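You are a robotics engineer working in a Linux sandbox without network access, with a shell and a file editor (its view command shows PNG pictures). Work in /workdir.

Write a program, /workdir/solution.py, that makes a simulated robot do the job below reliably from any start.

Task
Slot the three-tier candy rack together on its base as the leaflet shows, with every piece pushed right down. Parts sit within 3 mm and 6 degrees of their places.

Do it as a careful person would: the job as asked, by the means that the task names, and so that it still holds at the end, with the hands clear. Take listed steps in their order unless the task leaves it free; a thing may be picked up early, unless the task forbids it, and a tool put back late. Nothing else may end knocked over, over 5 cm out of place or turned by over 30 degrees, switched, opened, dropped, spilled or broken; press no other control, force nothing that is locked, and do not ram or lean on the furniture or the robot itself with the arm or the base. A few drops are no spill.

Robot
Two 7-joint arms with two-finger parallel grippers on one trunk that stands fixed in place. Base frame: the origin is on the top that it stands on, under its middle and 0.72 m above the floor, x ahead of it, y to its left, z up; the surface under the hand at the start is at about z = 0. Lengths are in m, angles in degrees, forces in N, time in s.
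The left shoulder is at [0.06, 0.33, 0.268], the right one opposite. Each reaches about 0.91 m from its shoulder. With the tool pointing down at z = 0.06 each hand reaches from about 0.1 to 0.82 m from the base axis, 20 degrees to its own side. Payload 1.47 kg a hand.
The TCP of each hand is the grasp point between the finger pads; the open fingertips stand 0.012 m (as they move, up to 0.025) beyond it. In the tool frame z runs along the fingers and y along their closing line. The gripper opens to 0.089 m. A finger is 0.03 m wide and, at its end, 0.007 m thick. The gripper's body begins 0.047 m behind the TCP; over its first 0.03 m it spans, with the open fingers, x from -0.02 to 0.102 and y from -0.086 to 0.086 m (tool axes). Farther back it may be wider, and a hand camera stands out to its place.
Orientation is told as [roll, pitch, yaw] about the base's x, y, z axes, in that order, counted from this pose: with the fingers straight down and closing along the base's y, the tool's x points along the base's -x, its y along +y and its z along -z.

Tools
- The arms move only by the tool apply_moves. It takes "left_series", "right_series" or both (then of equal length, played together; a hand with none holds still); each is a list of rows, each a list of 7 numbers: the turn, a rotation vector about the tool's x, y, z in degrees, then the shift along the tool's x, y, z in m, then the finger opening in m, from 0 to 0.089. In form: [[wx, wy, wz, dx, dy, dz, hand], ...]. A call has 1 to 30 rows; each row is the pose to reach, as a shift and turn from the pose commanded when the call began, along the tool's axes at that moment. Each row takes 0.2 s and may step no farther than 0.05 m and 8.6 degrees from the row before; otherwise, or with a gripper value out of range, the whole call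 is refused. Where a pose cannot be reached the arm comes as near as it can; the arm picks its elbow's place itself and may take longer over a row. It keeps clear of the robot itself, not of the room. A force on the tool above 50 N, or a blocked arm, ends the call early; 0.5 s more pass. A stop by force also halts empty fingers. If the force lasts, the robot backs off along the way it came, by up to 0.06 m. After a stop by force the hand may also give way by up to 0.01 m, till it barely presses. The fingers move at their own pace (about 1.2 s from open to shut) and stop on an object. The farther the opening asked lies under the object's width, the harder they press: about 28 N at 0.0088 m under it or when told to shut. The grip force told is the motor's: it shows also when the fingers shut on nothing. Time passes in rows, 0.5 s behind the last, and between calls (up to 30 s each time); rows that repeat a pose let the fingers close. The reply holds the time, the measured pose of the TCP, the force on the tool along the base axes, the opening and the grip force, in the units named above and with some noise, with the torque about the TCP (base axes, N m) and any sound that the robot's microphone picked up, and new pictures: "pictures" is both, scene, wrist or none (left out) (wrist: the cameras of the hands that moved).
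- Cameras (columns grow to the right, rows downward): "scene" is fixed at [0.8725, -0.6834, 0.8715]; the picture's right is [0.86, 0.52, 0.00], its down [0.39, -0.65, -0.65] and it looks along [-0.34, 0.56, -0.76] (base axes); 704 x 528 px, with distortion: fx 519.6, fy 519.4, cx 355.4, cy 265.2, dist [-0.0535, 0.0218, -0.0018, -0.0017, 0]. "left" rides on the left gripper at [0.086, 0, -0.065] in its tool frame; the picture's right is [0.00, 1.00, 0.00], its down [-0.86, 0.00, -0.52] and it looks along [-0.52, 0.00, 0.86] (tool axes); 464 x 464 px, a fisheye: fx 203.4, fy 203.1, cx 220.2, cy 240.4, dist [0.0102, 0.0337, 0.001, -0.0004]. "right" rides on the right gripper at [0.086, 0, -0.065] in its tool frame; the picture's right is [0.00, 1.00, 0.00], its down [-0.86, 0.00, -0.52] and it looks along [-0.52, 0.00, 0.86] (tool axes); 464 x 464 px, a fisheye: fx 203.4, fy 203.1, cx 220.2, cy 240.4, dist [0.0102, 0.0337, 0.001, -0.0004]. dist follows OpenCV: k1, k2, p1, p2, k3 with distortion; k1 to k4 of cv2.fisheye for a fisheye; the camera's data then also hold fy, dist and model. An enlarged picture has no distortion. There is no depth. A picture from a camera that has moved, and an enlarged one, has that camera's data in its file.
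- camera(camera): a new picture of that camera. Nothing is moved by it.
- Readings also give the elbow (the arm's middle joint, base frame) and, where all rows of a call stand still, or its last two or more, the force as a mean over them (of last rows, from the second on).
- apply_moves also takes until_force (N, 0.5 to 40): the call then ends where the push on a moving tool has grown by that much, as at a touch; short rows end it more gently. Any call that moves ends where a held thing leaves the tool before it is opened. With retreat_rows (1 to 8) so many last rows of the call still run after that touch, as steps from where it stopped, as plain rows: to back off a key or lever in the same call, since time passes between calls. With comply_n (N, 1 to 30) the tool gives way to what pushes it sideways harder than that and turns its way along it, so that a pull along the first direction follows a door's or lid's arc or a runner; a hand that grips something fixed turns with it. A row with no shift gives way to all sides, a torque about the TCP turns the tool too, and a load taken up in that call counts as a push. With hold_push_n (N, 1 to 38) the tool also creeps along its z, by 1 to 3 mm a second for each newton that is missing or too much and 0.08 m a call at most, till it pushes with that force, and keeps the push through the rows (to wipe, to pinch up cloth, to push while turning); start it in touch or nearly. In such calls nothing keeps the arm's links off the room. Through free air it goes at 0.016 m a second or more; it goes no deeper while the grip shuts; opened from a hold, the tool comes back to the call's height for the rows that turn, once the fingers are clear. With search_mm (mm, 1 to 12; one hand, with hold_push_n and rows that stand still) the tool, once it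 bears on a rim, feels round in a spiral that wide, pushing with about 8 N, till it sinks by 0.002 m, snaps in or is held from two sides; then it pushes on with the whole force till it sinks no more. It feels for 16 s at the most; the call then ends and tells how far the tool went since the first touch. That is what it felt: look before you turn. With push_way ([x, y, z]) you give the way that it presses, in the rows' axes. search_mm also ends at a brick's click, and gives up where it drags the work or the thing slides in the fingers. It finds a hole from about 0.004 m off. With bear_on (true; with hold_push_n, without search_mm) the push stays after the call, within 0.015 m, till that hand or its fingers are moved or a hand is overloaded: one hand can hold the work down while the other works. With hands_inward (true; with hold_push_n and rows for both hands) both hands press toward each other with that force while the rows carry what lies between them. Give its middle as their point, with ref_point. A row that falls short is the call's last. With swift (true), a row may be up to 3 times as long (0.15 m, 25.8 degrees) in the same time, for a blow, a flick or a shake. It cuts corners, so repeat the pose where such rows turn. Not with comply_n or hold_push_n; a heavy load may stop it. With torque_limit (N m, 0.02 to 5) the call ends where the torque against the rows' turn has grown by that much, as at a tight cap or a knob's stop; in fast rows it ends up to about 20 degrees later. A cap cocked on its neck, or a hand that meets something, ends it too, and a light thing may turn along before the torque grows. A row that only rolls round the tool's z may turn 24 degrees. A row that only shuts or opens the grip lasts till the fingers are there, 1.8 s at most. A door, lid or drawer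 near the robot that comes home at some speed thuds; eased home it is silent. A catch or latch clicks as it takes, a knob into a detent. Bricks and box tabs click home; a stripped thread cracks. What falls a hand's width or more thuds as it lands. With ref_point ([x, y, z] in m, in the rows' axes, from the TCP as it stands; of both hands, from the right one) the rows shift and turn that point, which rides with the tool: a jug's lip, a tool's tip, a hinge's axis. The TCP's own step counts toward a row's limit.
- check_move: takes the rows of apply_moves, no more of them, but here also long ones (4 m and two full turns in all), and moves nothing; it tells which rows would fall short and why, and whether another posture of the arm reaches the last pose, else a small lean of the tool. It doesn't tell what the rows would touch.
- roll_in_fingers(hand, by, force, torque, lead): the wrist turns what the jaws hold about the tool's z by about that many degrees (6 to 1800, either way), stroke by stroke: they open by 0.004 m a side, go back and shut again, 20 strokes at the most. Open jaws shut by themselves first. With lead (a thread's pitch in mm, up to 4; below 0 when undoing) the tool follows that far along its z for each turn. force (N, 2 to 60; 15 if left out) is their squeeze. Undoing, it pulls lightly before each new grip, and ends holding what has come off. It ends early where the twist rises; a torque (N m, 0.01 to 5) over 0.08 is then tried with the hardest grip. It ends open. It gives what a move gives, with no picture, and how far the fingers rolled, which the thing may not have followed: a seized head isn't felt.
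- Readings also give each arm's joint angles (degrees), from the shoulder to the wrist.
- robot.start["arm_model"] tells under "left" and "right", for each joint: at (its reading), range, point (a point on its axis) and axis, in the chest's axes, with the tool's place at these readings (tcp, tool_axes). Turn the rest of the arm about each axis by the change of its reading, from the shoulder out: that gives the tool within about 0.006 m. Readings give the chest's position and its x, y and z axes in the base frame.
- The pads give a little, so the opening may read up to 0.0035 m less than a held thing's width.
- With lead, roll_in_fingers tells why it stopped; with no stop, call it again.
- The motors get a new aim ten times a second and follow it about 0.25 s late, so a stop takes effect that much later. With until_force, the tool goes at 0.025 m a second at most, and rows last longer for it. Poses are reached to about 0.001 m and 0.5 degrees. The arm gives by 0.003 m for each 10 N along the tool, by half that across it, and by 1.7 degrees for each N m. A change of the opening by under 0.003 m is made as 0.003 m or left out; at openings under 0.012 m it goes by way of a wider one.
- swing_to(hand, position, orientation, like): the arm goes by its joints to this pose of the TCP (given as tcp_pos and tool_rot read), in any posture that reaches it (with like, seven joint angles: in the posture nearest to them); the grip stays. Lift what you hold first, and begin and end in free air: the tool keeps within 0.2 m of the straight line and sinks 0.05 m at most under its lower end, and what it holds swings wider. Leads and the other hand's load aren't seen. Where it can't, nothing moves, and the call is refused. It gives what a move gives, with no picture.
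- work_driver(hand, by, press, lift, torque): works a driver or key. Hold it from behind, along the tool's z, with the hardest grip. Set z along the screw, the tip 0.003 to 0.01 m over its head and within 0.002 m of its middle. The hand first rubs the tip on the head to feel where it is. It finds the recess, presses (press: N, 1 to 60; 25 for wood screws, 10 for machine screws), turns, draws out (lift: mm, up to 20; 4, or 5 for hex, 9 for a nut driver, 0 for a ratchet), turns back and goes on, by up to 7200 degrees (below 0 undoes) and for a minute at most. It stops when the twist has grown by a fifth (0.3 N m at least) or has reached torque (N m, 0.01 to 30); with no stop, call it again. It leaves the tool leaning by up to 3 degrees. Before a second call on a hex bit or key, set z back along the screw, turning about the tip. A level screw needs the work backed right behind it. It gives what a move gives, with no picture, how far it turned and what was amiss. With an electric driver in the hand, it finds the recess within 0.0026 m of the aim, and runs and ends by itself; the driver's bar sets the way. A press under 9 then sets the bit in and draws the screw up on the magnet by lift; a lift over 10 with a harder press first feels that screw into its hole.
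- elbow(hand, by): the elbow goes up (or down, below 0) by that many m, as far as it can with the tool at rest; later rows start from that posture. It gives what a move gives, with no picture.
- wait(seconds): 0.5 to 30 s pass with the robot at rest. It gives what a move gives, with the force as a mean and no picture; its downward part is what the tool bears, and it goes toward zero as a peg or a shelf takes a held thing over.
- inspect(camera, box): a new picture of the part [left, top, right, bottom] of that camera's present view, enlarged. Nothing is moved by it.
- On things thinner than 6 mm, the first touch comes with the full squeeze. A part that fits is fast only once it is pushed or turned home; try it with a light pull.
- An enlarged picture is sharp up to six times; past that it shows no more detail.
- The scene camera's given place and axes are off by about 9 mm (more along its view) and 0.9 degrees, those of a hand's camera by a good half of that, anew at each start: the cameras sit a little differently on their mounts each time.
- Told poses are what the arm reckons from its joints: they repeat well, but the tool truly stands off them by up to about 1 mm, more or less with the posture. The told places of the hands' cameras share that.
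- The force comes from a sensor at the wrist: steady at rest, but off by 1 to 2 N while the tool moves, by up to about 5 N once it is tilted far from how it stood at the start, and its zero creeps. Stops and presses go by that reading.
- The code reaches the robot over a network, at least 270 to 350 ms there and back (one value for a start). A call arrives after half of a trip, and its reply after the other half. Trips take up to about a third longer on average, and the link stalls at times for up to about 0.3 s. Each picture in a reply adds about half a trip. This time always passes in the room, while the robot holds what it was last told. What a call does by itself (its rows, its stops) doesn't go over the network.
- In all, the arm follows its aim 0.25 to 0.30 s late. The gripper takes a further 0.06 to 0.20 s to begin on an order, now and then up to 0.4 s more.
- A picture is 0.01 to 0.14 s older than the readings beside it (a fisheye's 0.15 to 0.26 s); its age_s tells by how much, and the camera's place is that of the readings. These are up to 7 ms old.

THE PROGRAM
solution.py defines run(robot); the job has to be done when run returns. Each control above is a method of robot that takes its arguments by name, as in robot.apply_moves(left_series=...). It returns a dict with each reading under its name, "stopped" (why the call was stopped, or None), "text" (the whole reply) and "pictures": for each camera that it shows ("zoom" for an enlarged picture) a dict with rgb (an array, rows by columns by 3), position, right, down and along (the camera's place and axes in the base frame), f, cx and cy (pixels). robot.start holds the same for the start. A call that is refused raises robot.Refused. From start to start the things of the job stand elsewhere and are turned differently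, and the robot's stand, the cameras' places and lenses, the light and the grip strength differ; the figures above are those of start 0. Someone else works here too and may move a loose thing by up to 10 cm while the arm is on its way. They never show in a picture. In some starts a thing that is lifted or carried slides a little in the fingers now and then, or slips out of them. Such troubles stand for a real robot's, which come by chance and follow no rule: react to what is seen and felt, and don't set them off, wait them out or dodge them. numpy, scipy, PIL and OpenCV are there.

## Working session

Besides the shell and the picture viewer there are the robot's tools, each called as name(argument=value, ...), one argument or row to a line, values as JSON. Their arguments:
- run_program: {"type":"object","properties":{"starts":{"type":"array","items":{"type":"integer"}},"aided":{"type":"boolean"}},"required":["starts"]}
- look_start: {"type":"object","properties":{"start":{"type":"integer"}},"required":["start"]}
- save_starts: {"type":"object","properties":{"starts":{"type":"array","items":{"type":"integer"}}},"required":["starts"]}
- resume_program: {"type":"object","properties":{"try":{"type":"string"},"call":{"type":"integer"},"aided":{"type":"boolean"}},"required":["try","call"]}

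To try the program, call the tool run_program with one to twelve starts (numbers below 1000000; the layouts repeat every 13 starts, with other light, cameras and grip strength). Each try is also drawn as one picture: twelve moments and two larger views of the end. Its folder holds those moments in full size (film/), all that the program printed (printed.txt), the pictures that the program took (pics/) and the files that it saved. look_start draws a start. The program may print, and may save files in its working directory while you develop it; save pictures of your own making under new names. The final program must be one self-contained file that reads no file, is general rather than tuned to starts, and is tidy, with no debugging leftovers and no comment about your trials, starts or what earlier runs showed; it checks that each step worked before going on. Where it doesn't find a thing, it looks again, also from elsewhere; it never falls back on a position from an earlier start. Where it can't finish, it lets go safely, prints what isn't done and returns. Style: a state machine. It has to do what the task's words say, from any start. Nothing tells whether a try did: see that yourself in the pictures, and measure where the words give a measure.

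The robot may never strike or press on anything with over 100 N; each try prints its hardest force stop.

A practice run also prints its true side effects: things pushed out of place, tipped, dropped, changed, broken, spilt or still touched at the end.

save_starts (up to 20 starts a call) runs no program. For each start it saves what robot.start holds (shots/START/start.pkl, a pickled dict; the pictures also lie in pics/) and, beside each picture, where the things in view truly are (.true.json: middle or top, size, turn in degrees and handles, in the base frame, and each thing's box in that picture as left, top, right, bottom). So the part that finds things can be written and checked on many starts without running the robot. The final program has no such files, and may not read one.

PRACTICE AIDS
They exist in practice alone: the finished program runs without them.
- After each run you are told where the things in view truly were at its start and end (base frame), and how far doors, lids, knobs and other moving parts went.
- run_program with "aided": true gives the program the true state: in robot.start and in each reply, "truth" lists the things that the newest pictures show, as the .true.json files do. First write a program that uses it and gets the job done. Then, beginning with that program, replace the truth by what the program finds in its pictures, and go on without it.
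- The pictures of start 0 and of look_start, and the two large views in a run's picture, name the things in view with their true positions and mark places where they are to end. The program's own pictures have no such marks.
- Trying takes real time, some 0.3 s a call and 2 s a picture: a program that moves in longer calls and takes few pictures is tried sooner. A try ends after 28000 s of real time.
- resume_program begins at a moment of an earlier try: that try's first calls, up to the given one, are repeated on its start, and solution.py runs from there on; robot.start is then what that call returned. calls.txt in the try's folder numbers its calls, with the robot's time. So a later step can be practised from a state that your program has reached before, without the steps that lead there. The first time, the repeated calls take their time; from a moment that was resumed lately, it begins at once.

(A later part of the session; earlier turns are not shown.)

```bash
cd /workdir/dev; sed -n 278,352p p5_job.py; cat dbg_run.py; cat x1.py x2.py
```

```text
        kept, _ = fit(rack, np.r_[arm.slip, np.zeros(6)], (0,) * 6 + arm_spread)
        downward = np.r_[-wrist.tool[2, :3] * [1, 0, 1], np.zeros(9)]
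        sunk = best_of(held, kept + np.arange(-4, 16, 0.5)[:, None] * downward, 1.5)
        anyhow = best_of(held, grid(kept, {0: (9, 1.5), 2: (10.5, 1.5), 4: (10, 1)}), 2.0)
        results = []
        for x, doubt in ((kept, 0.0), (sunk, 0.01), (anyhow, 0.08)):
            x = best_of(held, grid(x, {1: (2, 0.4), 5: (1, 0.33)}), 1.0)
            x = best_of(held, grid(x, {0: (1.5, 0.5), 2: (1.5, 0.5), 4: (1, 0.33)}), 1.0)
            x, _ = fit(rack + held, x, slip_spread + arm_spread, (3, 2, 1.5, 1.5), np.r_[arm.slip * [1, 0, 1, 0, 1, 0], [0] * 6])
            results.append((support(held, x) - doubt, x))
        quality, x = max(results, key=lambda result: result[0])
        arm.slip, self.drift = x[:6], wrist.tool @ nudge(x[6:]) @ inverse(wrist.tool)
        return quality

    def examine(self, views):
        """Make sure that the piece sits in its place; if it doesn't, note where it is."""
        piece = self.piece
        found = self.match(views, piece.goal, (2, 2, 2, 1, 1, 1))
        raised = self.match(views, moved(piece.goal, z=0.012), LOOSE, spans={2: (14, 2), 4: (8, 1)})
        found = raised if raised.support > found.support + 0.1 else found
        piece.pose, piece.lost, self.views = found.pose, found.support < 0.35, []
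        if not piece.settle():
            raise Trouble("it does not sit in its place")

    def tool_for(self, x=0.0, z=0.0):
        """The tool's pose that holds the piece this far from its place."""
        return inverse(self.drift) @ moved(self.piece.goal, x=x, z=z) @ inverse(self.arm.hold)

    def above_seat(self):
        return (self.drift @ self.arm.pose @ self.arm.hold)[2, 3] - self.piece.goal[2, 3]

    def hover(self):
        """How far before and above its place the piece is held for measuring."""
        piece = self.piece
        if piece.passes is None:
            return 0.0, piece.kind.entry + 0.01
        return piece.passes[1], piece.passes[0] - piece.goal[2, 3] + 0.01

    def touch_down(self):
        """Lower what the working hand holds until it bears, and let go of it there."""
        arm, piece = self.arm, self.piece
        depth = corners_of(arm.solids(arm.aim))[:, 2].min() - TABLE_Z * MM
        hold, arm.grip = arm.hold, None
        arm.move((moved(arm.aim, z=-depth - 0.005), 0.004), until_force=4)
        piece.pose, piece.loose, self.views = arm.pose @ hold, True, []
        arm.set_fingers(min(arm.gap + 0.018, 0.089))
        arm.aim = arm.pose
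        arm.exit = advanced(arm.aim, -LOOK_BACK)

    # ------------------------------------------------------------ states: getting to know the place

    def survey(self):
        """Find the base, first in the pictures at hand and then from above the table."""
        lookouts = [(arm, x) for x in (0.35, 0.5) for arm in self.arms]
        while self.views or lookouts:
            if self.views:
                view = self.views.pop(0)
            else:
                arm, x = lookouts.pop(0)
                self.work_with(arm)
                self.travel(arm, tool((x, arm.chain.shoulder[1] / 3, PARK_HEIGHT), 180))
                view = arm.move(look=True)
            guesses = scan(view, BASE, frame((0.5, 0, 0.03)), 0.4, range(0, 360, 4), cell=3 * MM)
            best = max((Match([view], BASE, pose, (10, 10, 15, 1, 1, 3)) for pose in guesses),
                       key=lambda found: found.support + found.slots)
            if best.support > 0.87 and best.slots > 0.87 and best.seen > 0.8:
                for arm in self.arms:
                    arm.rebase(frame(best.pose[:3, 3], heading(best.pose)))
                return self.calibrate
        raise Trouble("the base is not to be seen")

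    def calibrate(self):
        """Look at the bare base from five poses to learn one hand camera's mount and the base's exact pose."""
        arm = next(arm for arm in self.arms if not arm.calibrated)
        self.work_with(arm)


# ======== debugging wrapper (not part of the final program)
import pickle, time, traceback, sys
np.set_printoptions(precision=1,suppress=True,linewidth=200)
NOTES=[]; HOOK=[None]; DROP=[None]; SETUP=[]; print_=print
class Halt(Exception): pass
def note(*a,loud=False):
    t=' '.join(str(x) for x in a); NOTES.append(t)
    if loud: print_(t)
def print(*a,**k): note(*a,loud=True)
class Proxy:
    def __init__(s,robot):
        s._r=robot; s.Refused=robot.Refused; s.log=[]; s.truth=robot.start.get('truth'); s.clock=0; s.tag=''
        s.start={k:v for k,v in robot.start.items() if k!='truth'}; s.log.append(('start','',{},dict(robot.start)))
    def __getattr__(s,name):
        def call(**kw):
            if DROP[0] and name=='apply_moves':
                rep=DROP[0](kw)
                if rep: return rep
            return s.raw(name,**kw)
        return call
    def raw(s,name,**kw):
        try: rep=getattr(s._r,name)(**kw)
        except s.Refused as e: note('   REFUSED',name,s.tag,str(e)[:200],loud=True); raise
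        s.log.append((name,s.tag,kw,dict(rep))); s.truth=rep.get('truth',s.truth); s.clock=rep.get('clock',s.clock)
        odd=[l for l in rep['text'].split('\n') if any(w in l for w in('sound','heard','out of reach','thud','microphone','left the tool','short by'))]
        if odd and name!='check_move': note('   TEXT',len(s.log)-1,s.tag,odd[0][:150],loud='left the tool' in odd[0])
        if HOOK[0]: HOOK[0]()
        return {k:v for k,v in rep.items() if k!='truth'}
def true_jig(truth):
    b=[t for t in truth if t['name']=='candy rack base'][0]; psi=round((b['yaw']-90)/45)*45
    return frame((0.535,-0.055,0.029)) if psi==0 else frame((0.4812,0.0066,0.029),psi)
TNAME={'side':'side','two-slot shelf':'shelf','one-slot shelf':'shelf','lip':'lip','header':'header','divider':'divider','leaflet':'leaflet'}
def centre_of(shape): return np.array({'side':(0,0,55),'lip':(0,0,37.5),'header':(0,0,56),'divider':(0,0,9),'leaflet':(0,17.6,9.9)}.get(shape.name,(0,0,-4.5)))*MM
def run(robot):
    px=Proxy(robot); job=Job(px); T=true_jig(px.truth) if px.truth else None; states=[]; known=[dict(t) for t in px.truth or []]; measures=[]
    px.T=T; px.first=px.truth
    def nearest(shape,pose):
        if T is None: return None,None
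        c=carry(pose,centre_of(shape)); ts=[t for t in px.truth or [] if TNAME[shape.name] in t['name']]
        if not ts: return None,None
        t=min(ts,key=lambda t:np.linalg.norm(carry(inverse(T),t['centre'])-c)); return t,(carry(inverse(T),t['centre'])-c)
    def err(shape,pose):
        t,d=nearest(shape,pose); return ' true-est %s tilt %s'%(d/MM,t['tilt']) if t else ''
    def hook():
        st=px.tag.split(' ')[0]
        if px.truth and st in('find','approach','calibrate','survey','register','grasp','search','scout','inspect') and not any(a.grip for a in job.arms):
            for t in px.truth:
                ks=[k for k in known if k['name']==t['name']]; d=min([np.linalg.norm(np.array(k['centre'])-t['centre']) for k in ks] or [0])
                done=any(q.done and TNAME[q.shape.name] in t['name'] and np.linalg.norm(carry(T@q.goal,centre_of(q.shape))-t['centre'])<0.0025 for q in job.pieces)
                if d>0.003 and not done: note('   MOVED',len(px.log)-1,px.tag,t['name'],'to',carry(inverse(T),t['centre'])/MM,round(t['yaw']-heading(T)),t['tilt'],'by',round(d*1000),loud=True)
                if d>0.003 or not ks: known.append(dict(t))
    HOOK[0]=hook
    def gr(g): return None if g is None else (g.pose,g.ways,g.width/MM,(g.opening-g.width)/2/MM,g.cost,g.final,g.flush)
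    def snapshot():
        p,a=job.piece,job.arm
        return dict(piece=(job.pieces+[job.leaflet]).index(p) if p else None,hand=a.hand if a else None,drift=job.drift,grip=gr(job.grip),scene=job.scene and job.scene.pose,
                    holds={x.hand:(gr(x.grip),x.slip.copy()) for x in job.arms},leaf=(job.leaflet.pose,job.leaflet.lost,job.leaflet.goal,job.leaflet_home),way=job.way,direct=job.direct,
                    loose=[q.loose for q in job.pieces],lost=[q.lost for q in job.pieces],
                    poses=[q.pose for q in job.pieces],goals=[q.goal for q in job.pieces],done=[q.done for q in job.pieces],cal={x.hand:(x.mount,x.origin) for x in job.arms})
    def angles(p): return Rotation.from_matrix(p[:3,:3]).as_euler('xyz',degrees=True).round()
    def wrapstate(name):
        f=getattr(job,name)
        def g():
            px.tag=name+' '+(job.piece.name if job.piece else ''); n0=len(px.log); t0=time.process_time(); before=snapshot()
            try: return f()
            finally:
                p,a=job.piece,job.arm; msg=''
                if a is not None:
                    if name=='calibrate': msg='%s mount %s'%(a.hand,as_nudge(inverse(CAMERA_MOUNT)@a.mount).round(2).tolist())+(' jig err %s'%as_nudge(inverse(T)@a.origin).round(2).tolist() if T is not None else '')
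                    elif name=='scout': msg='leaflet '+('%s %s'%(job.leaflet.pose[:3,3]/MM,angles(job.leaflet.pose))+err(LEAFLET,job.leaflet.pose) if not job.leaflet.lost else 'NONE')
                    elif p is not None and name in('find','approach','search','hand_over','put_down'):
                        g_=job.grip; msg='%s %s %s %s'%(a.hand[0],p.pose[:3,3]/MM,angles(p.pose),'LOST' if p.lost else 'loose'*p.loose)+err(p.shape,p.pose)
                        if g_ in p.kind.grips and name!='search': msg+=' grip %d w%d %s'%(p.kind.grips.index(g_),g_.width/MM,'direct' if job.direct else 'INDIRECT')
                    elif p is not None and a.grip: msg='at %s F %s'%(as_nudge(inverse(p.goal)@job.drift@a.pose@a.hold),a.force)+err(p.shape,job.drift@a.pose@a.hold)
                    elif p is not None and name=='release': msg=err(p.shape,p.goal)
                note(n0,px.tag,px.clock,msg,'cpu %.1f'%(time.process_time()-t0),loud=name in LOUD)
                states.append(dict(name=name,n0=n0,n1=len(px.log),before=before,**snapshot()))
        setattr(job,name,g)
    for f in SETUP: f(job,px)
    for n in STATES:
        if hasattr(job,n): wrapstate(n)
    m0=job.measure
    def measure(*a,**k):
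        measures.append(dict(n=len(px.log)-1,**snapshot())); r=m0(*a,**k)
        note('      measure',len(px.log)-1,'slip',job.arm.slip,'drift',as_nudge(inverse(job.arm.pose)@job.drift@job.arm.pose),'q %.2f'%r); return r
    job.measure=measure
    M0=Match.__init__
    def minit(s,*a,**k):
        M0(s,*a,**k)
        if px.tag.split(' ')[0] not in('survey','calibrate','search','register','scout'): note('      match',s.shape.name,s.change,'err',s.errors,'sup %.2f slots %.2f seen %.2f'%(s.support,s.slots,s.seen))
    Match.__init__=minit
    try: job.run()
    except Halt as e: note('halt',e,loud=True)
    except Exception: note(traceback.format_exc(),loud=True)
    finally:
        Match.__init__=M0
        if T is not None and all(p.done for p in job.pieces):
            es=[nearest(p.shape,p.goal) for p in job.pieces]
            note('TRUE worst %.1f mm, tilt %s, clock %d'%(max(np.abs(d).max()/MM if t else 99 for t,d in es),max(t['tilt'] if t else 99 for t,d in es),px.clock),loud=True)
        pickle.dump((px.log,states,measures),open('log.pkl','wb')); open('notes.txt','w').write('\n'.join(NOTES)+'\n')
STATES='survey calibrate scout register choose find search approach grasp lift hand_over put_down transport align insert release recover shift drag inspect finish'.split()
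LOUD=['search','hand_over','put_down']
def seed_of(px): return int(px.start['pictures']['scene']['rgb'].astype(np.int64).sum())
def drops(choose):
    """choose(rng,job) -> {piece name: rows of carrying after which the fingers are opened}"""
    def setup(job,px):
        plan=choose(np.random.default_rng(seed_of(px)),job)
        def hook(kw):
            p=job.piece
            if p is None or p.name not in plan or px.tag.split(' ')[0] not in('lift','transport','align') or not job.arm.grip: return None
            key=job.arm.hand+'_series'; rows=kw.get(key)
            if rows is None: return None
            if plan[p.name]>=len(rows): plan[p.name]-=len(rows); return None
            k=plan.pop(p.name); shut=rows[0][6]
            px.raw('apply_moves',**{key:[r if i<k else r[:6]+[job.arm.grip.width+0.014] for i,r in enumerate(rows[:k+4])]},pictures='none')
            rep=px.raw('apply_moves',**{key:[[0]*6+[shut]]},pictures='none'); rep['stopped']='dropped on purpose'
            note('   DROP',len(px.log)-1,px.tag,'tool at',carry(inverse(job.arm.origin),rep[job.arm.hand+'_tcp_pos'])/MM,loud=True)
            return rep
        DROP[0]=hook
    SETUP.append(setup)
def halt_when(test):
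    def setup(job,px):
        f=job.choose
        def g():
            if test(job): raise Halt()
            return f()
        job.choose=g
    SETUP.append(setup)
drops(lambda rng,job:{'left side':int(rng.integers(14,26))})
halt_when(lambda job:job.pieces[0].done)
LOUD+=['scout']
drops(lambda rng,job:{p.name:int(rng.integers(8,36)) for p in job.pieces if rng.random()<(0.12 if p.shape is SIDE else 0.5 if p.shape is HEADER else 0.28)})
skip_failures()
LOUD[:]=['scout']
```

```bash
cd /workdir/dev; cat p3_arm.py p4_kit.py
```

```text
# ---------------------------------------------------------------- cameras and arms

class Trouble(Exception):
    """Something that the present step cannot put right."""


def enlarge(robot, camera, view, points, widest=1.0):
    """A new, enlarged picture round some points, from the camera that took `view` and has not moved since."""
    pixels = view.pixels_of(points)
    size = np.array(view.image.shape[1::-1])
    half = size / 2 * np.clip(((np.ptp(pixels, axis=0) + 12) / size).max(), 1 / 6, widest)
    middle = np.clip((pixels.min(0) + pixels.max(0)) / 2, half, size - half)
    reply = robot.inspect(camera=camera, box=[int(v) for v in (*middle - half, *middle + half)])
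    close = View(reply["pictures"]["zoom"])
    turn = inverse(view.told) @ close.told
    turn[:3, 3] = 0
    close.pose, close.hiders = view.pose @ turn, list(view.hiders)
    return close


class Kinematics:
    """One arm's chain, to choose postures with the elbow up and the joints well inside their ranges."""

    FREE_JOINTS = [0, 1, 3, 4, 5, 6]
    LOWEST, HIGHEST = (-165, -50, -1, 30, -150, -80, -165), (165, 100, 1, 177, 150, 170, 165)
    FOREARM = boxes_of(((-60, 60), (-50, 50), (-50, 340)))

    def __init__(self, start, hand, origin):
        model = start["arm_model"][hand]
        chest = np.eye(4)
        chest[:3, :3], chest[:3, 3] = np.transpose(start["chest axes"]), start["chest position"]
        chest = inverse(origin) @ chest
        self.ahead = heading(chest)
        self.zero = np.array(model["at"], float)
        self.points = carry(chest, model["point"])
        self.axes = np.array([unit(chest[:3, :3] @ axis) for axis in model["axis"]])
        self.tip = frame(carry(chest, model["tcp"]))
        self.tip[:3, :3] = Rotation.from_matrix(chest[:3, :3] @ np.transpose(model["tool_axes"])).as_matrix()
        self.shoulder = self.points[0]
        self.sense = np.sign(self.axes[0, 2])

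    def forward(self, joints):
        pose, points, axes = np.eye(4), [], []
        for point, axis, angle in zip(self.points, self.axes, joints - self.zero):
            points.append(carry(pose, point))
            axes.append(pose[:3, :3] @ axis)
            turn = nudge([0, 0, 0, *axis * angle])
            turn[:3, 3] = point - turn[:3, :3] @ point
            pose = pose @ turn
        return pose @ self.tip, np.array(points), np.array(axes)

    def bearing(self, position):
        return np.degrees(np.arctan2(*(position - self.shoulder)[1::-1]))

    def solve(self, target, near=None):
        """Joint angles for a tool pose, continuing from `near` if given; None if it is out of reach."""
        bearing = self.bearing(target[:3, 3])
        first, last = self.sense * wrap(bearing - self.ahead), self.sense * wrap(bearing - heading(target))
        joints = np.array([first, 10, 0, 110, 0, 60, last] if near is None else near, float)
        for _ in range(40):
            pose, points, axes = self.forward(joints)
            turn = Rotation.from_matrix(target[:3, :3] @ pose[:3, :3].T).as_rotvec()
            miss = np.r_[target[:3, 3] - pose[:3, 3], 0.3 * turn]
            if np.linalg.norm(miss) < 1e-4:
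                return joints if near is not None else wrap(joints)
            slopes = np.vstack([np.cross(axes, pose[:3, 3] - points).T, 0.3 * axes.T])[:, self.FREE_JOINTS]
            step = np.linalg.solve(slopes.T @ slopes + 1e-5 * np.eye(6), slopes.T @ miss)
            joints[self.FREE_JOINTS] += np.degrees(step * min(1, 0.4 / np.abs(step).max()))
        return None

    def strain(self, poses, obstacles=()):
        """How awkward a run of tool poses is; infinite where the arm cannot follow it or its forearm meets something."""
        joints, worst = None, 0.0
        for pose in poses:
            joints = self.solve(pose, joints)
            if joints is None or np.any(joints != np.clip(joints, self.LOWEST, self.HIGHEST)):
                return np.inf
            _, points, axes = self.forward(joints)
            backwards = axes[4] * np.sign(axes[4] @ (points[3] - points[5]))
            if clearance([(pointing(points[5], backwards, axes[5]), self.FOREARM)], obstacles) < 0.005:
                return np.inf
            excess = np.array([abs(joints[6]) - 135, joints[3] - 170, 55 - joints[3]])
            worst = max(worst, np.sum(np.maximum(excess / 10, 0) ** 2))
        return worst


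class Arm:
    """One arm: its readings, the pose last commanded (`aim`), its camera's mount and what it holds.

    Poses are given in the jig's frame; `origin` is where this arm reckons that frame to be. `exit` is the
    pose through which the hand has to leave the place where it is before it may go straight up.
    """

    def __init__(self, robot, hand):
        self.robot, self.hand = robot, hand
        self.origin, self.mount = np.eye(4), CAMERA_MOUNT
        self.chain = Kinematics(robot.start, hand, self.origin)
        self.read(robot.start)
        self.aim, self.opening = self.pose, min(self.gap, 0.089)
        self.calibrated = self.parked = False
        self.exit = self.shape = self.grip = None
        self.slip = np.zeros(6)

    def rebase(self, jig):
        """Go on in the frame that has this pose in the present one."""
        self.origin = self.origin @ jig
        self.aim, self.pose = inverse(jig) @ self.aim, inverse(jig) @ self.pose
        self.chain = Kinematics(self.robot.start, self.hand, self.origin)

    def read(self, reply):
        roll, pitch, yaw = reply[self.hand + "_tool_rot"]
        self.pose = inverse(self.origin) @ frame(reply[self.hand + "_tcp_pos"], yaw, pitch, roll) @ POINTING_DOWN
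        self.force = reply[self.hand + "_force"] @ self.origin[:3, :3]
        self.gap, self.squeeze = reply[self.hand + "_finger_gap"], reply[self.hand + "_gripper_force"]
        self.stopped = reply.get("stopped")
        self.reply = reply

    def pinches(self):
        return self.gap > 0.8 * MM and self.squeeze > 8

    def feels(self, grip):
        return self.pinches() and -4.2 * MM < self.gap - grip.width < 3 * MM

    def check_load(self):
        if self.grip and not self.feels(self.grip):
            raise Trouble("it slipped out of the fingers")

    def set_fingers(self, opening):
        self.opening = opening
        for _ in range(2):
            self.read(self.robot.apply_moves(**{self.hand + "_series": [[0.0] * 6 + [float(opening)]]}, pictures="none"))
            if not self.stopped:
                break
            self.aim = self.pose

    def take(self, shape, grip, pose):
        """Shut the fingers on a piece that has this pose; tells whether they hold it."""
        self.set_fingers(max(0.0, grip.width - 0.015))
        if self.feels(grip):
            self.shape, self.grip = shape, grip
            self.slip = as_nudge(inverse(self.pose) @ pose @ grip.pose) * [1, 0, 1, 0, 1, 0]
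        return self.grip is not None

    def let_go(self, margin):
        opening, self.grip = min(self.grip.width + 2 * margin, self.grip.opening), None
        self.set_fingers(opening)
        self.aim = self.pose

    @property
    def hold(self):
        """The held piece's pose in the tool's frame."""
        return nudge(self.slip) @ inverse(self.grip.pose)

    def move(self, *legs, opening=None, look=False, **guards):
        """Go through legs of (pose, metres a row). With `look`, come to rest and return the camera's view."""
        self.parked = False
        self.opening = self.opening if opening is None else opening
        poses = [self.aim]
        for pose, step in legs:
            start, change = poses[-1], as_nudge(inverse(poses[-1]) @ pose)
            count = int(np.ceil(max(np.linalg.norm(change[:3]) * MM / step, np.linalg.norm(change[3:]) / 8, 0.01)))
            poses += [between(start, pose, (k + 1) / count) for k in range(count)]
        poses = poses[1:] + poses[-1:] * (2 * look if legs else 1)
        while poses:
            part, poses = poses[:30], poses[30:]
            changes = [as_nudge(inverse(self.aim) @ pose) for pose in part]
            rows = [[*map(float, c[3:]), *map(float, c[:3] * MM), float(self.opening)] for c in changes]
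            resting = look and not poses
            self.read(self.robot.apply_moves(**{self.hand + "_series": rows}, **guards,
                                             pictures="wrist" if resting else "none"))
            miss = np.abs(as_nudge(inverse(part[-1]) @ self.pose) * [1, 1, 1, 2, 2, 2]).max()
            self.aim = self.pose if self.stopped or "comply_n" in guards or miss > (2 if resting else 6) else part[-1]
            self.check_load()
            if (self.stopped or miss > 12) and not guards:
                raise Trouble(f"the {self.hand} arm cannot follow its path")
            if self.stopped:
                return self.move(look=True) if look else None
        return self.view(self.reply["pictures"][self.hand]) if look else None

    def swing(self, pose):
        """Go to a pose by the joints, into a posture with the elbow up; failing that, in a straight line."""
        joints = self.chain.solve(pose)
        if joints is None:
            raise Trouble(f"a pose is out of the {self.hand} arm's reach")
        told = self.origin @ pose @ POINTING_DOWN
        angles = Rotation.from_matrix(told[:3, :3]).as_euler("xyz", degrees=True)
        self.parked = False
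        try:
            self.read(self.robot.swing_to(hand=self.hand, position=told[:3, 3].tolist(),
                                          orientation=angles.tolist(), like=joints.tolist()))
        except self.robot.Refused:
            self.move((pose, 0.03))
        self.aim = self.pose if self.stopped else pose
        self.check_load()
        if self.stopped:
            raise Trouble(f"the {self.hand} arm met something on its way")

    def within_reach(self, pose):
        """The pose, drawn towards the shoulder as far as the arm needs."""
        inward = unit((self.chain.shoulder - pose[:3, 3]) * [1, 1, 0])
        for distance in np.arange(0, 0.2, 0.01):
            candidate = moved(pose, *inward * distance)
            joints = self.chain.solve(candidate)
            if joints is not None and joints[3] > 38:
                return candidate
        return pose

    def view(self, picture):
        """The hand camera's picture, placed by the tool's pose and the calibrated mount."""
        view = View(picture)
        view.tool = inverse(self.origin) @ view.told @ inverse(CAMERA_MOUNT)
        view.tool[:3, 3] = self.pose[:3, 3]
        view.pose = view.tool @ self.mount
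        view.hiders = [(pose, boxes[1:]) for pose, boxes in hand_solids(view.tool, self.gap)]
        return view

    def solids(self, pose):
        """The hand and what it holds, with the tool at this pose."""
        return hand_solids(pose, self.gap) + (self.shape.at(pose @ self.hold) if self.grip else [])

    def lookout(self, eye, target):
        """The tool's pose that puts the camera at `eye` with `target` in plain sight beside the fingers, if any."""
        outward = frame(yaw=self.chain.bearing(eye))[:3, 0]
        for inward, turn in itertools.product((0, 0.04, -0.04, 0.08, -0.08, 0.12, -0.12), (0, 30, -30)):
            place = eye - inward * outward
            pose = pointing(place, target - place, outward) @ frame(yaw=turn) @ frame(pitch=8) @ frame(-CAMERA_MOUNT[:3, 3])
            if self.chain.strain([pose]) < 5:
                return pose
        return None


# ---------------------------------------------------------------- the kit and how it is gripped (mm)

def tightness(gap):
    """The cost of passing something at this distance."""
    return np.inf if gap < 0.2 * MM else 3 * max(0.0, 1 - gap / (3 * MM))


class Grip:
    """A way to hold a piece; `pose` is the tool's and `ways` are the directions to come in by, in the piece's frame.

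    A final grip can set the piece into the rack. A flush one ends at the far face of a piece that lies flat.
    """

    def __init__(self, pose, ways, width, margin, cost, final, flush):
        self.pose, self.ways, self.cost, self.final, self.flush = pose, ways, cost, final, flush
        self.width, self.opening = width * MM, (width + 2 * margin) * MM


def grips(width, closing, places, cost=0.0, tilts=(0,), margin=8.0, final=False, flush=False):
    """Grips with the camera to either side; a place is where the fingertips come and the way they point."""
    made = []
    for (tips, along), tilt, side in itertools.product(places, sorted({*tilts, *-np.array(tilts)}), (1, -1)):
        way = nudge([0, 0, 0, *closing * tilt])[:3, :3] @ along
        pose = pointing((np.array(tips) - along * 14 * abs(np.sin(tilt * DEG))) * MM, way, np.cross(side * closing, way))
        made.append(Grip(advanced(pose, -fingertip(width * MM)), [along, way][:1 + (tilt != 0)], width, margin,
                         cost + abs(tilt) / 10 + abs(tips[0]) / 40, final, flush))
    return made


def edge_grips(width, closing, thickness, places, cost=0.0, margin=7.0):
    """Grips across an upright board's edges, from either face."""
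    return grips(width, closing, [((x, side * (thickness / 2 - 0.5), z), side * EY) for x, z in places for side in (1, -1)],
                 cost, margin=margin, flush=True)


def side_grips():
    tiers = list(zip(TIER_X, TIER_Z))
    return (grips(9, EY, [((x, 0, z - 14), -EZ) for x, z in tiers], tilts=(0, 20), final=True)
            + grips(9, EY, [((8, 0, 22), EZ), ((-86, 0, 50), EX), ((88, 0, 20), -EX)], tilts=(0, 20, 40))
            + edge_grips(30, EX, 9, [(x, z + 17.5) for x, z in tiers], margin=4)
            + edge_grips(30, EX, 9, [(x, -17.5) for x in FEET_X], cost=2))


def shelf_grips():
    def across(depth, **options):
        return grips(55, EY, [((x, 0, -depth), -EZ) for x in (0, -45, 45, -80, 80)], tilts=(0, 10, 20), final=True, **options)

    faces = [((x, side * 8, -4.5), -side * EY) for x in (-60, 0, 60) for side in (1, -1)]
    faces += [((side * 100, 0, -4.5), -side * EX) for side in (1, -1)]
    return (across(16) + across(8.5, cost=1, flush=True) + across(8.5, cost=2, flush=True, margin=3)
            + grips(SHELF_THICKNESS, EZ, faces, tilts=(0, 30)))


def panel_grips(height, depth):
    faces = [((x, 0, 22), EZ) for x in (-60, 0, 60)] + [((side * 98, 0, height / 2 + 6), -side * EX) for side in (1, -1)]
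    across = edge_grips(height, EZ, 6, [(x, height / 2) for x in range(-75, 76, 25)]) if height < 80 else []
    return (grips(6, EY, [((x, 0, height - depth), -EZ) for x in (0, -45, 45)], tilts=(0, 20), final=True)
            + grips(6, EY, faces, tilts=(0, 20, 40)) + across
            + edge_grips(15, EX, 6, [(-112.5, -5.5), (112.5, -5.5)], cost=3, margin=1.2))


def divider_grips():
    made = grips(6, EY, [((x, 0, 6), -EZ) for x in (0, -10, 10)], tilts=(0, 15, 30, 45), final=True)
    made += grips(6, EY, [((0, 0, 3), EZ), ((-13, 0, 12), EX), ((13, 0, 12), -EX)], tilts=(0, 30))
    for margin, cost in ((7, 0), (2.5, 1)):
        made += edge_grips(52, EX, 6, [(0, 9)], cost, margin) + edge_grips(52, EX, 6, [(0, -2), (0, 20)], cost + 1, margin)
        made += edge_grips(26, EZ, 6, [(-29.5, 13), (29.5, 13)], cost + 2, margin)
        made += edge_grips(34, EZ, 6, [(x, 9) for x in (0, -10, 10)], cost, margin)
    return made


def leaflet_grips():
    places = [((x, 0, 130), -EZ) for x in (0, -80, 80, -160, 160)]
    places += [((side * 188, 0, z), -side * EX) for side in (1, -1) for z in (0, 60, 120)]
    return grips(LEAFLET_THICKNESS, EY, places, tilts=(0, 20, 40), margin=10, final=True)


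class Kind:
    """Where the jig keeps one kind of piece, how it can be gripped and how deep it goes into its slots."""

    def __init__(self, stock, ways, entry, reversible=True):
        self.stock, self.grips, self.entry, self.reversible = stock, ways, entry * MM, reversible

    @functools.cache
    def partners(self, grip):
        """The final grips with which the other hand can take over a piece held with this one, and at what cost."""
        giver = [solid for back, gap in ((0, grip.width), (0, grip.opening), (0.03, grip.opening))
                 for solid in hand_solids(advanced(grip.pose, -back), gap)]
        gaps = {other: min(clearance(hand_solids(advanced(other.pose, -back), other.opening), giver) for back in (0, 0.025))
                for other in self.grips if other.final and not other.flush}
        return {other: other.cost + tightness(gap / 5) for other, gap in gaps.items() if gap > 3.5 * MM}


class Piece:
    """A piece of the rack: where it belongs and where it was last seen, both in the jig's frame.

    `passes` tells of an edge that it has to pass closely on its way down: that edge's height, and how far
    the piece is held towards the front above and below it.
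    """

    def __init__(self, name, kind, shape, goal, passes=None):
        self.name, self.kind, self.shape, self.goal = name, kind, shape, goal
        self.passes = None if passes is None else np.array(passes) * MM
        self.pose = None
        self.done = self.loose = self.lost = False
        self.spurned = collections.Counter()

    def solids(self):
        return self.shape.at(self.pose)

    def middle(self):
        return carry(self.pose, self.shape.middle)

    def found_at(self, pose):
        """Note where a lost piece has turned up; a shelf is the same either side up."""
        if self.shape in (SHELF, TOP_SHELF) and pose[2, 2] < 0:
            pose = pose @ frame((0, 0, -SHELF_THICKNESS * MM), roll=180)
        self.pose, self.lost, self.loose = pose, False, True

    def goals(self):
        return (self.goal, self.goal @ HALF_TURN)[:1 + self.kind.reversible]

    def settle(self):
        """Tick the piece off if it has just been seen in its place; tells whether that is so."""
        goal = min(self.goals(), key=lambda goal: np.abs(as_nudge(inverse(goal) @ self.pose)).max())
        was_done, self.done = self.done, not self.lost and np.abs(as_nudge(inverse(goal) @ self.pose)).max() < 2.5
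        self.loose = not self.done and (self.loose or was_done)
        if self.done:
            self.pose = self.goal = goal
        return self.done


def kit():
    """The pieces in the leaflet's order."""
    sides = Kind([spot(x, -300, -1, -90) for x in (-130, -78)], side_grips(), FOOT_DEPTH, reversible=False)
    shelves = Kind([spot(x, 300, 4, 90) for x in (-49, 36, 121)], shelf_grips(), TAB_HEIGHT)
    lips = Kind([spot(x, -300, BOARD_Z, 90) for x in (130, 78, 26)], panel_grips(LIP_HEIGHT, 14), NOTCH_DEPTH)
    header = Kind([spot(-26, -300, BOARD_Z, 90)], panel_grips(HEADER_HEIGHT, 28), NOTCH_DEPTH)
    dividers = Kind([spot(-130, 208 + 46 * k, -5) for k in range(5)], divider_grips(), DIVIDER_TAB)
    tops = [z + SHELF_THICKNESS for z in TIER_Z]
    panels = [spot(x, 0, z - NOTCH_DEPTH, 90) for x, z in zip(NOTCH_X, NOTCH_Z)]
    backs = [z - NOTCH_DEPTH + height for z, height in zip(NOTCH_Z[1:], (LIP_HEIGHT, LIP_HEIGHT, HEADER_HEIGHT))]
    lanes = [(0, -LANE_Y), (0, LANE_Y), (1, -LANE_Y), (1, LANE_Y), (2, 0)]
    pieces = [Piece(name, sides, SIDE, spot(0, y, 0)) for name, y in (("left side", SIDE_Y), ("right side", -SIDE_Y))]
    pieces += [Piece(f"shelf {k + 1}", shelves, shape, spot(TIER_X[k], 0, tops[k], 90))
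               for k, shape in enumerate((SHELF, SHELF, TOP_SHELF))]
    pieces += [Piece(f"lip {k + 1}", lips, LIP, panels[k], (tops[k], 2, -1)) for k in range(3)]
    pieces += [Piece("header", header, HEADER, panels[3], (tops[2], -2, 1))]
    pieces += [Piece(f"divider {k + 1}", dividers, DIVIDER, spot(TIER_X[tier], y, tops[tier]), (backs[tier], 3, 0))
               for k, (tier, y) in enumerate(lanes)]
    for kind in (sides, shelves, lips, header, dividers):
        for piece, pose in zip([p for p in pieces if p.kind is kind], kind.stock):
            piece.pose = pose
    return pieces
```

```bash
cd /workdir/dev; cat p2_vision.py
```

```text
# ---------------------------------------------------------------- pictures and outline fitting

DARK_LEVEL = 0.03


class View:
    """One picture with its lens; `told` is the camera's pose as the robot reckons it."""

    def __init__(self, picture):
        self.data = picture
        self.image = cv2.GaussianBlur((picture["rgb"].astype(np.float32) / 255) ** 2, (0, 0), 0.6)
        self.told = np.eye(4)
        axes = np.array([picture["right"], picture["down"], picture["along"]]).T
        self.told[:3, :3] = Rotation.from_matrix(axes).as_matrix()
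        self.told[:3, 3] = picture["position"]
        self.pose = self.told
        self.hiders, self.slopes = [], {}
        self.novel = np.ones((*self.image.shape[:2], 1), np.float32)

    def project(self, points):
        """Pixels of points that are given in the camera's frame."""
        data = self.data
        x, y, z = np.moveaxis(points, -1, 0)
        if data.get("model") == "fisheye":
            k = data["dist"]
            radius = np.hypot(x, y) + 1e-12
            angle = np.minimum(np.arctan2(radius, z), 1.6)
            a2 = angle * angle
            scale = angle * (1 + a2 * (k[0] + a2 * (k[1] + a2 * (k[2] + a2 * k[3])))) / radius
            x, y = x * scale, y * scale
        else:
            z = np.maximum(z, 1e-4)
            x, y = np.clip(x / z, -3, 3), np.clip(y / z, -3, 3)
            if data.get("model") == "radial":
                k = data["dist"]
                r2 = x * x + y * y
                gain = 1 + r2 * (k[0] + r2 * (k[1] + r2 * k[4]))
                x, y = (x * gain + 2 * k[2] * x * y + k[3] * (r2 + 2 * x * x),
                        y * gain + k[2] * (r2 + 2 * y * y) + 2 * k[3] * x * y)
        return np.stack([data["f"] * x + data["cx"], data.get("fy", data["f"]) * y + data["cy"]], -1)

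    def inside(self, pixels, margin=4):
        height, width = self.image.shape[:2]
        x, y = np.moveaxis(pixels, -1, 0)
        good = (x > margin) & (y > margin) & (x < width - 1 - margin) & (y < height - 1 - margin)
        if self.data.get("model") == "fisheye":
            good &= np.hypot(x - self.data["cx"], y - self.data["cy"]) < 0.515 * width - margin
        return good

    def sample(self, pixels, image=None):
        image = self.image if image is None else image
        flat = np.asarray(pixels, np.float32).reshape(-1, 2)
        padded = np.resize(flat, (-(-len(flat) // 1024) * 1024, 2)).reshape(-1, 1024, 2)
        values = cv2.remap(image, padded, None, cv2.INTER_LINEAR, borderMode=cv2.BORDER_REPLICATE)
        return values.reshape(padded.size // 2, -1)[:len(flat)].reshape(*pixels.shape[:-1], -1)

    def slope_field(self, blur):
        """The colour gradient's structure tensor (xx, xy, yy), spread over `blur` pixels."""
        if blur not in self.slopes:
            level = np.log(self.image + DARK_LEVEL) / 2
            gx = cv2.Sobel(level, cv2.CV_32F, 1, 0, scale=1 / 8)
            gy = cv2.Sobel(level, cv2.CV_32F, 0, 1, scale=1 / 8)
            tensor = np.dstack([(gx * gx).mean(2), (gx * gy).mean(2), (gy * gy).mean(2)])
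            strength = tensor[..., :1] + tensor[..., 2:]
            self.slopes[blur] = cv2.GaussianBlur(self.novel * tensor / (strength + 0.03 ** 2), (0, 0), blur)
        return self.slopes[blur]

    def agreement(self, pixels, ways, blur):
        """How well the picture has edges at these pixels that run these ways, from -1 to 1."""
        xx, xy, yy = np.moveaxis(self.sample(pixels, self.slope_field(blur)), -1, 0)
        wx, wy = np.moveaxis(ways, -1, 0)
        return ((xx - yy) * (wy * wy - wx * wx) - 4 * xy * wx * wy) / (wx * wx + wy * wy + 1e-12) * self.inside(pixels)

    def pixels_of(self, points):
        """Pixels of points that are given in the jig's frame."""
        return self.project(carry(inverse(self.pose), points))

    def ignore(self, things):
        """Blank out the edges of known things, a list of (shape, pose), for the search after unknown ones."""
        known = np.zeros(self.image.shape[:2], np.uint8)
        solids = [solid for shape, pose in things for solid in shape.at(pose)]
        for shape, pose in things:
            sighting = Sighting(self, shape, lambda x: inverse(self.pose) @ pose, solids)
            sighting.choose(None)
            for pixel, along in zip(sighting.pixels, sighting.along):
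                cv2.line(known, *np.round([pixel - 2 * along, pixel + 2 * along]).astype(int).tolist(), 1, 4)
        self.novel, self.slopes = 1 - known[..., None].astype(np.float32), {}


def hidden(eye, points, hiders, slack=0.3 * MM):
    """Which points lie behind one of the hiders, a list of (pose, boxes), as seen from the eye."""
    blocked = np.zeros(len(points), bool)
    for pose, boxes in hiders:
        back = inverse(pose)
        origin = carry(back, eye)
        rays = carry(back, points) - origin
        rays[np.abs(rays) < 1e-9] = 1e-9
        a = (boxes[:, None, 0] + slack - origin) / rays
        b = (boxes[:, None, 1] - slack - origin) / rays
        enter, leave = np.minimum(a, b).max(2), np.maximum(a, b).min(2)
        blocked |= ((enter < leave) & (leave > 0) & (enter < 0.995)).any(0)
    return blocked


class Sighting:
    """The edge points of a shape that one view should show, and where the picture really has them.

    `place(x)` gives the shape's pose in the camera's frame for the unknowns x.
    """

    def __init__(self, view, shape, place, others=()):
        self.view, self.shape, self.place = view, shape, place
        to_camera = inverse(view.pose)
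        self.hiders = [(to_camera @ pose, boxes) for pose, boxes in list(others) + view.hiders]

    def choose(self, x):
        shape, view, pose = self.shape, self.view, self.place(x)
        points = carry(pose, shape.points)
        rays = points / np.linalg.norm(points, axis=1)[:, None]
        facing_a = -np.sum(rays * (shape.normal_a @ pose[:3, :3].T), 1)
        facing_b = -np.sum(rays * (shape.normal_b @ pose[:3, :3].T), 1)
        pixels = view.project(points)
        along = view.project(points + MM * shape.ways @ pose[:3, :3].T) - pixels
        scale = np.linalg.norm(along, axis=1)
        good = np.where(shape.rounded, facing_a * facing_b < 0, np.maximum(facing_a, facing_b) > 0.12)
        good &= view.inside(pixels) & (scale > 0.2) & (points[:, 2] > 0.005)
        index = np.flatnonzero(good)
        index = index[~hidden(np.zeros(3), points[index], self.hiders + shape.at(pose))]
        self.index, self.points, self.pixels = index, shape.points[index], pixels[index]
        self.along = along[index] / scale[index, None]
        self.across = self.along[:, ::-1] * [1, -1]
        dark = view.project(points[index] + MM * shape.dark[index] @ pose[:3, :3].T) - self.pixels
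        self.darker = np.sign(np.round(np.sum(dark * self.across, 1), 6))
        self.share = np.clip(scale[index] * 1.5, 0.3, 1)
        self.novel = view.novel[(*np.round(self.pixels[:, ::-1]).astype(int).T, 0)]

    def search(self, reach):
        """Find the edge nearest to each point, up to `reach` pixels across it."""
        count = len(self.points)
        self.weight, self.target = np.zeros(count), self.pixels
        if not count:
            return
        steps = np.arange(-reach - 1.5, reach + 1.51, 0.5)
        line = self.pixels[:, None] + steps[:, None] * self.across[:, None]
        profile = sum(self.view.sample(line + s * self.along[:, None]) for s in (-1, 0, 1)) / 3
        slope = profile[:, 2:] - profile[:, :-2]
        strength = np.where(self.darker[:, None] != 0, np.maximum(-self.darker[:, None] * slope.mean(2), 0),
                            np.sqrt((slope ** 2).mean(2)))
        before, middle, after = strength[:, :-2], strength[:, 1:-1], strength[:, 2:]
        offsets = steps[2:-2]
        contrast = middle / (profile[:, 2:-2].mean(2) + DARK_LEVEL) / 2
        merit = np.where((middle >= before) & (middle > after), np.sqrt(contrast), 0) * np.exp(-(offsets / reach) ** 2)
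        rows, best = np.arange(count), merit.argmax(1)
        a, b, c = before[rows, best], middle[rows, best], after[rows, best]
        offset = offsets[best] + 0.25 * np.clip((c - a) / np.maximum(2 * b - a - c, 1e-9), -1, 1)
        self.target = self.pixels + offset[:, None] * self.across
        self.weight = (merit[rows, best] > 0) * np.clip((contrast[rows, best] - 0.008) / 0.04, 0, 1) * self.share

    def misses(self, x):
        return np.sum((self.view.project(carry(self.place(x), self.points)) - self.target) * self.across, 1)

    def confirmed(self, x):
        return (self.weight > 0.15 * self.share) & (np.abs(self.misses(x)) < 0.8)

    def scores(self, candidates, blur):
        """How well the picture's edges agree with the outline for each candidate of the unknowns."""
        if not len(self.points):
            return np.zeros(len(candidates))
        pick = slice(None, None, 1 + len(self.points) * len(candidates) // 500000)
        poses = np.array([self.place(x) for x in candidates])
        pixels = self.view.project(self.points[pick] @ poses[:, :3, :3].transpose(0, 2, 1) + poses[:, None, :3, 3])
        return self.view.agreement(pixels, self.along[pick], blur) @ self.share[pick] * pick.step


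def fit(sightings, x, spread, reaches=(4, 2.5, 1.5, 1.5), prior=None):
    """Adjust the unknowns until the outlines lie on the picture's edges; returns them and their errors.

    `spread` tells how far each unknown may plausibly be from `prior`; those with none stay as they are.
    """
    x, spread = np.array(x, float), np.array(spread, float)
    prior = x.copy() if prior is None else np.array(prior, float)
    free = np.flatnonzero(spread > 0)
    for reach in reaches:
        for sighting in sightings:
            sighting.choose(x)
            sighting.search(reach)
        trust = np.concatenate([s.weight for s in sightings])
        for _ in range(3):
            misses = np.concatenate([s.misses(x) for s in sightings])
            slopes = np.array([np.concatenate([s.misses(x + 0.01 * np.eye(len(x))[i]) for s in sightings]) - misses
                               for i in free]).T / 0.01
            weight = trust / (1 + (misses / (0.25 * reach)) ** 2) ** 2 / 0.7 ** 2
            normal = slopes.T @ (slopes * weight[:, None]) + np.diag(spread[free] ** -2)
            x[free] -= np.linalg.solve(normal, slopes.T @ (weight * misses) + (x - prior)[free] / spread[free] ** 2)
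    errors = np.zeros(len(x))
    errors[free] = np.sqrt(np.diag(np.linalg.inv(normal)))
    return x, errors


def grid(x, spans):
    """All combinations of steps round x; `spans` maps an unknown's index to (range, step)."""
    axes = [np.arange(-round(span / step), round(span / step) + 1) * step for span, step in spans.values()]
    candidates = np.tile(np.array(x, float), (int(np.prod([len(a) for a in axes])), 1))
    candidates[:, list(spans)] += np.stack(np.meshgrid(*axes, indexing="ij"), -1).reshape(len(candidates), -1)
    return candidates


def best_of(sightings, candidates, blur):
    total = np.zeros(len(candidates))
    for sighting in sightings:
        sighting.choose(candidates[len(candidates) // 2])
        total += sighting.scores(candidates, blur)
    return candidates[total.argmax()]


def support(sightings, x):
    """The part of the expected outline that the pictures confirm."""
    return float(sum(s.confirmed(x) @ s.share for s in sightings) / max(sum(s.share.sum() for s in sightings), 1e-9))


def plan_view(view, centre, half, cell):
    """Edge fields of the picture as laid onto the level plane through `centre`: two for lines, two for slopes."""
    steps = np.arange(-half, half + 1) * cell
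    plane = np.dstack([*np.meshgrid(steps, steps), np.zeros((len(steps), len(steps)))]) + centre
    points = carry(inverse(view.pose), plane)
    pixels = view.project(points)
    seen = cv2.erode((view.inside(pixels) & (points[..., 2] > 0)).astype(np.uint8), np.ones((3, 3)))
    level = np.log(view.sample(pixels) + DARK_LEVEL) / 2
    gx, gy = (cv2.Sobel(level, cv2.CV_32F, *order, scale=1 / 8) for order in ((1, 0), (0, 1)))
    xx, xy, yy = (gx * gx).mean(2), (gx * gy).mean(2), (gy * gy).mean(2)
    power = xx + yy + 0.015 ** 2
    root = np.sqrt(xx + yy + 0.06 ** 2)
    return [field * seen for field in ((xx - yy) / power, 2 * xy / power, gx.mean(2) / root, gy.mean(2) / root)]


def scan(view, shape, pose, reach, turns, count=4, cell=2 * MM):
    """The likeliest poses of a shape that has been shifted by up to `reach` and turned by one of `turns`."""
    rotation, centre = pose[:3, :3], pose[:3, 3]
    upward = np.maximum(shape.normal_a @ rotation[2], shape.normal_b @ rotation[2]) > 0.95
    keep = upward & (np.abs(shape.ways @ rotation[2]) < 0.2)
    points, ways, dark = (v[keep] @ rotation.T for v in (shape.points, shape.ways, shape.dark))
    radius = int(np.hypot(points[:, 0], points[:, 1]).max() / cell) + 3
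    half = int(reach / cell) + radius
    levels = np.round(points[:, 2] / (4 * MM))
    fields = {level: plan_view(view, centre + EZ * points[levels == level, 2].mean(), half, cell)
              for level in np.unique(levels)}
    peaks = []
    for turn in turns:
        spin = frame(yaw=turn)[:3, :3]
        column, row = np.round((points @ spin.T)[:, :2] / cell).astype(int).T + radius
        (wx, wy), (dx, dy) = (ways @ spin.T).T[:2], (dark @ spin.T).T[:2]
        plain = ~dark.any(1)
        weights = [plain * (wy * wy - wx * wx), plain * -2 * wx * wy, -2 * dx, -2 * dy]
        total = 0
        for level, level_fields in fields.items():
            for field, weight in zip(level_fields, weights):
                kernel = np.zeros((2 * radius + 1, 2 * radius + 1), np.float32)
                np.add.at(kernel, (row, column), weight * (levels == level))
                if kernel.any():
                    total = total + cv2.filter2D(field, -1, kernel)[radius:-radius, radius:-radius]
        total = cv2.GaussianBlur(total, (0, 0), 0.8)
        rows, columns = np.nonzero(total == cv2.dilate(total, np.ones((11, 11))))
        for i in np.argsort(-total[rows, columns])[:count]:
            peaks.append((total[rows[i], columns[i]], turn, (np.array([columns[i], rows[i]]) - half + radius) * cell))
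    best = []
    for _, turn, shift in sorted(peaks, key=lambda peak: -peak[0]):
        if all(np.linalg.norm(shift - other) > 0.02 or abs(wrap(turn - other_turn)) > 15 for other_turn, other in best):
            best.append((turn, shift))
    return [frame(centre + [*shift, 0], turn) @ frame(-centre) @ pose for turn, shift in best[:count]]


class Match:
    """A shape fitted to some views, starting from a pose.

    `spread` is in mm and degrees along the shape's own axes; `spans` asks for a grid search beforehand.
    `evidence` weighs the confirmed against the missing outline, leaving out the edges of known things.
    """

    def __init__(self, views, shape, pose, spread, others=(), spans=None, reaches=(4, 2.5, 1.5, 1.5)):
        self.sightings = [Sighting(view, shape, lambda x, view=view: inverse(view.pose) @ pose @ nudge(x), others)
                          for view in views]
        start = best_of(self.sightings, grid(np.zeros(6), spans), 1.0) if spans else np.zeros(6)
        self.change, self.errors = fit(self.sightings, start, spread, reaches)
        self.shape, self.pose = shape, pose @ nudge(self.change)
        self.seen = max(len(s.points) for s in self.sightings) / len(shape.points)
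        self.support = support(self.sightings, self.change)
        self.evidence = sum((3 * s.confirmed(self.change) - 2) @ (s.share * s.novel) for s in self.sightings) / len(shape.points)
        confirmed = np.concatenate([s.confirmed(self.change)[s.darker != 0] for s in self.sightings])
        self.slots = confirmed.mean() if len(confirmed) else 0.0


def hand_eye(views, guess):
    """The camera's mount and the base's pose that explain several views of the base, and how well they do."""
    close = views[1:-1]
    seen = [Match([view], BASE, guess, (10, 10, 15, 0.5, 0.5, 2), spans={0: (21, 3), 1: (21, 3), 2: (20, 5)}).pose
            for view in close]
    slopes = np.vstack([np.hstack([-view.pose[:3, :3], guess[:3, :3]]) for view in close])
    offsets = np.concatenate([pose[:3, 3] - guess[:3, 3] for pose in seen]) / MM
    shifts = np.linalg.solve(slopes.T @ slopes + np.diag([0.1] * 3 + [0.001] * 3), slopes.T @ offsets)
    turn = np.mean([wrap(heading(pose) - heading(guess)) for pose in seen])
    sightings = [Sighting(view, BASE, lambda x, view=view: inverse(view.pose @ nudge(x[:6])) @ guess @ nudge(x[6:]))
                 for view in views]
    x, _ = fit(sightings, np.r_[shifts[:3], 0, 0, 0, shifts[3:], 0, 0, turn],
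               (6, 6, 6, 0.7, 0.7, 0.7, 15, 15, 20, 0.1, 0.1, 3), (6, 4, 2.5, 1.5, 1.5), np.zeros(12))
    return support(sightings, x), CAMERA_MOUNT @ nudge(x[:6]), guess @ nudge(x[6:])


def edges_in_space(views, centre, depth, longest, known):
    """Straight edges off the known solids that several undistorted views agree on, the clearest first."""
    steps, stations = 140, np.linspace(0.08, 0.92, 7)
    first, last = np.indices((steps, steps)).reshape(2, -1)
    found = []
    for view in views:
        distance = np.linalg.norm(centre - view.pose[:3, 3])
        ranges = 1 / np.linspace(1 / (0.85 * distance - depth), 1 / (distance + depth), steps)
        detected = cv2.createLineSegmentDetector().detect(cv2.cvtColor(view.data["rgb"], cv2.COLOR_RGB2GRAY))[0]
        ends = np.zeros((0, 2, 2)) if detected is None else detected.reshape(-1, 2, 2)
        pixels = ends[:, :1] + np.r_[0, stations, 1][:, None] * (ends[:, 1:] - ends[:, :1])
        spans = ends[:, 1] - ends[:, 0]
        merit = view.agreement(pixels, spans[:, None], 1.5).mean(1) * np.linalg.norm(spans, axis=1)
        for line in pixels[np.argsort(-merit)[:70]]:
            rays = np.c_[(line - [view.data["cx"], view.data["cy"]]) / view.data["f"], np.ones(len(line))]
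            points = carry(view.pose, rays[:, None] * ranges[:, None])
            a, b = points[0, first], points[-1, last]
            lengths = np.linalg.norm(b - a, axis=1)
            keep = (lengths < longest) & (np.minimum(a[:, 2], b[:, 2]) > (TABLE_Z - 4) * MM)
            keep &= np.linalg.norm((a + b) / 2 - centre, axis=1) < 1.2 * depth
            keep = np.flatnonzero(keep & (np.abs(ranges[first] - ranges[last]) < 0.85 * lengths))
            if not len(keep):
                continue
            picks = np.round(first[keep, None] + stations * (last - first)[keep, None]).astype(int)
            votes = []
            for other in views:
                if other is not view:
                    seen = other.pixels_of(points)
                    field = other.sample(seen, other.slope_field(1.5)) * other.inside(seen)[..., None]
                    xx, xy, yy = field[np.arange(1, len(line) - 1), picks].mean(1).T
                    wx, wy = (seen[-1, last[keep]] - seen[0, first[keep]]).T
                    votes.append(((xx - yy) * (wy * wy - wx * wx) - 4 * xy * wx * wy) / (wx * wx + wy * wy + 1e-12))
            votes = np.sort(votes, axis=0)[:-1].mean(0)
            best = keep[votes.argmax()]
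            if distances(np.linspace(a[best], b[best], 3), known).max() > 2.5 * MM:
                found.append((votes.max() * np.sqrt(lengths[best]), a[best], b[best]))
    return [edge[1:] for edge in sorted(found, key=lambda edge: -edge[0])]


def outline_scores(views, shape, poses, blur):
    """How much of the shape's outline the views show for each of many poses."""
    pick = np.flatnonzero(~shape.rounded)
    pick = pick[::1 + len(pick) // 60]
    total = 0
    for view in views:
        placed = (inverse(view.pose) @ poses).astype(np.float32)
        turn, origin = placed[:, :3, :3].transpose(0, 2, 1), placed[:, None, :3, 3]
        points = shape.points[pick].astype(np.float32) @ turn + origin
        sight = (origin @ placed[:, :3, :3])[:, 0]
        facing = [sight @ normals[pick].T + np.sum(shape.points[pick] * normals[pick], 1) < 0
                  for normals in (shape.normal_a, shape.normal_b)]
        pixels = view.project(points)
        ways = view.project(points + (MM * shape.ways[pick]).astype(np.float32) @ turn) - pixels
        total = total + np.sum(view.agreement(pixels, ways, blur) * (facing[0] | facing[1]), 1)
    return total


def likely_poses(views, shape, centre, depth, known, count=28):
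    """Poses of a shape anyhow in space: each clear edge is tried as each of its long edges, rolled all round."""
    rolls = np.array([frame(yaw=angle) for angle in range(0, 360, 5)])
    hint = np.array([0.31, 0.57, 0.76])
    ranked = []
    for a, b in edges_in_space(views, centre, depth, shape.lines[0][0] + 0.015, known)[:60]:
        poses = np.vstack([pointing(seen, b - a, hint) @ rolls @ inverse(pointing(own, q - p, hint))
                           for length, *ends in shape.lines if length + 0.015 > np.linalg.norm(b - a)
                           for p, q in (ends, ends[::-1]) for seen, own in ((a, p), (b, q))])
        poses = poses[(poses[:, 2, :3] @ shape.points[::20].T).min(1) + poses[:, 2, 3] > (TABLE_Z - 8) * MM]
        if len(poses):
            ranked += list(poses[np.argsort(-outline_scores(views, shape, poses, 3.0))[:5]])
    if not ranked:
        return []
    poses, middle, dice = np.array(ranked), frame(shape.middle), np.random.default_rng(0)
    for blur, size in ((3.0, 2.0), (3.0, 1.5), (1.5, 1.0), (1.5, 0.7)):
        steps = dice.normal(size=(40, 6)) * np.repeat([size, size * MM / shape.radius / DEG], 3)
        trials = poses[:, None] @ np.array([middle @ nudge(step) @ inverse(middle) for step in [np.zeros(6), *steps]])
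        scores = outline_scores(views, shape, trials.reshape(-1, 4, 4), blur).reshape(len(poses), -1)
        poses = trials[np.arange(len(poses)), scores.argmax(1)]
    best = []
    for pose in poses[np.argsort(-scores.max(1))]:
        if (len(best) < count and np.mean(distances(carry(pose, shape.points[::8]), known) < MM) < 0.55
                and all(misfit(shape, pose, other) > 2 * MM for other in best)):
            best.append(pose)
    return best


def misfit(shape, a, b):
    """The mean distance between the shape's outlines at two poses, whichever way round it lies."""
    return cKDTree(carry(a, shape.points)).query(carry(b, shape.points[::4]))[0].mean()
```

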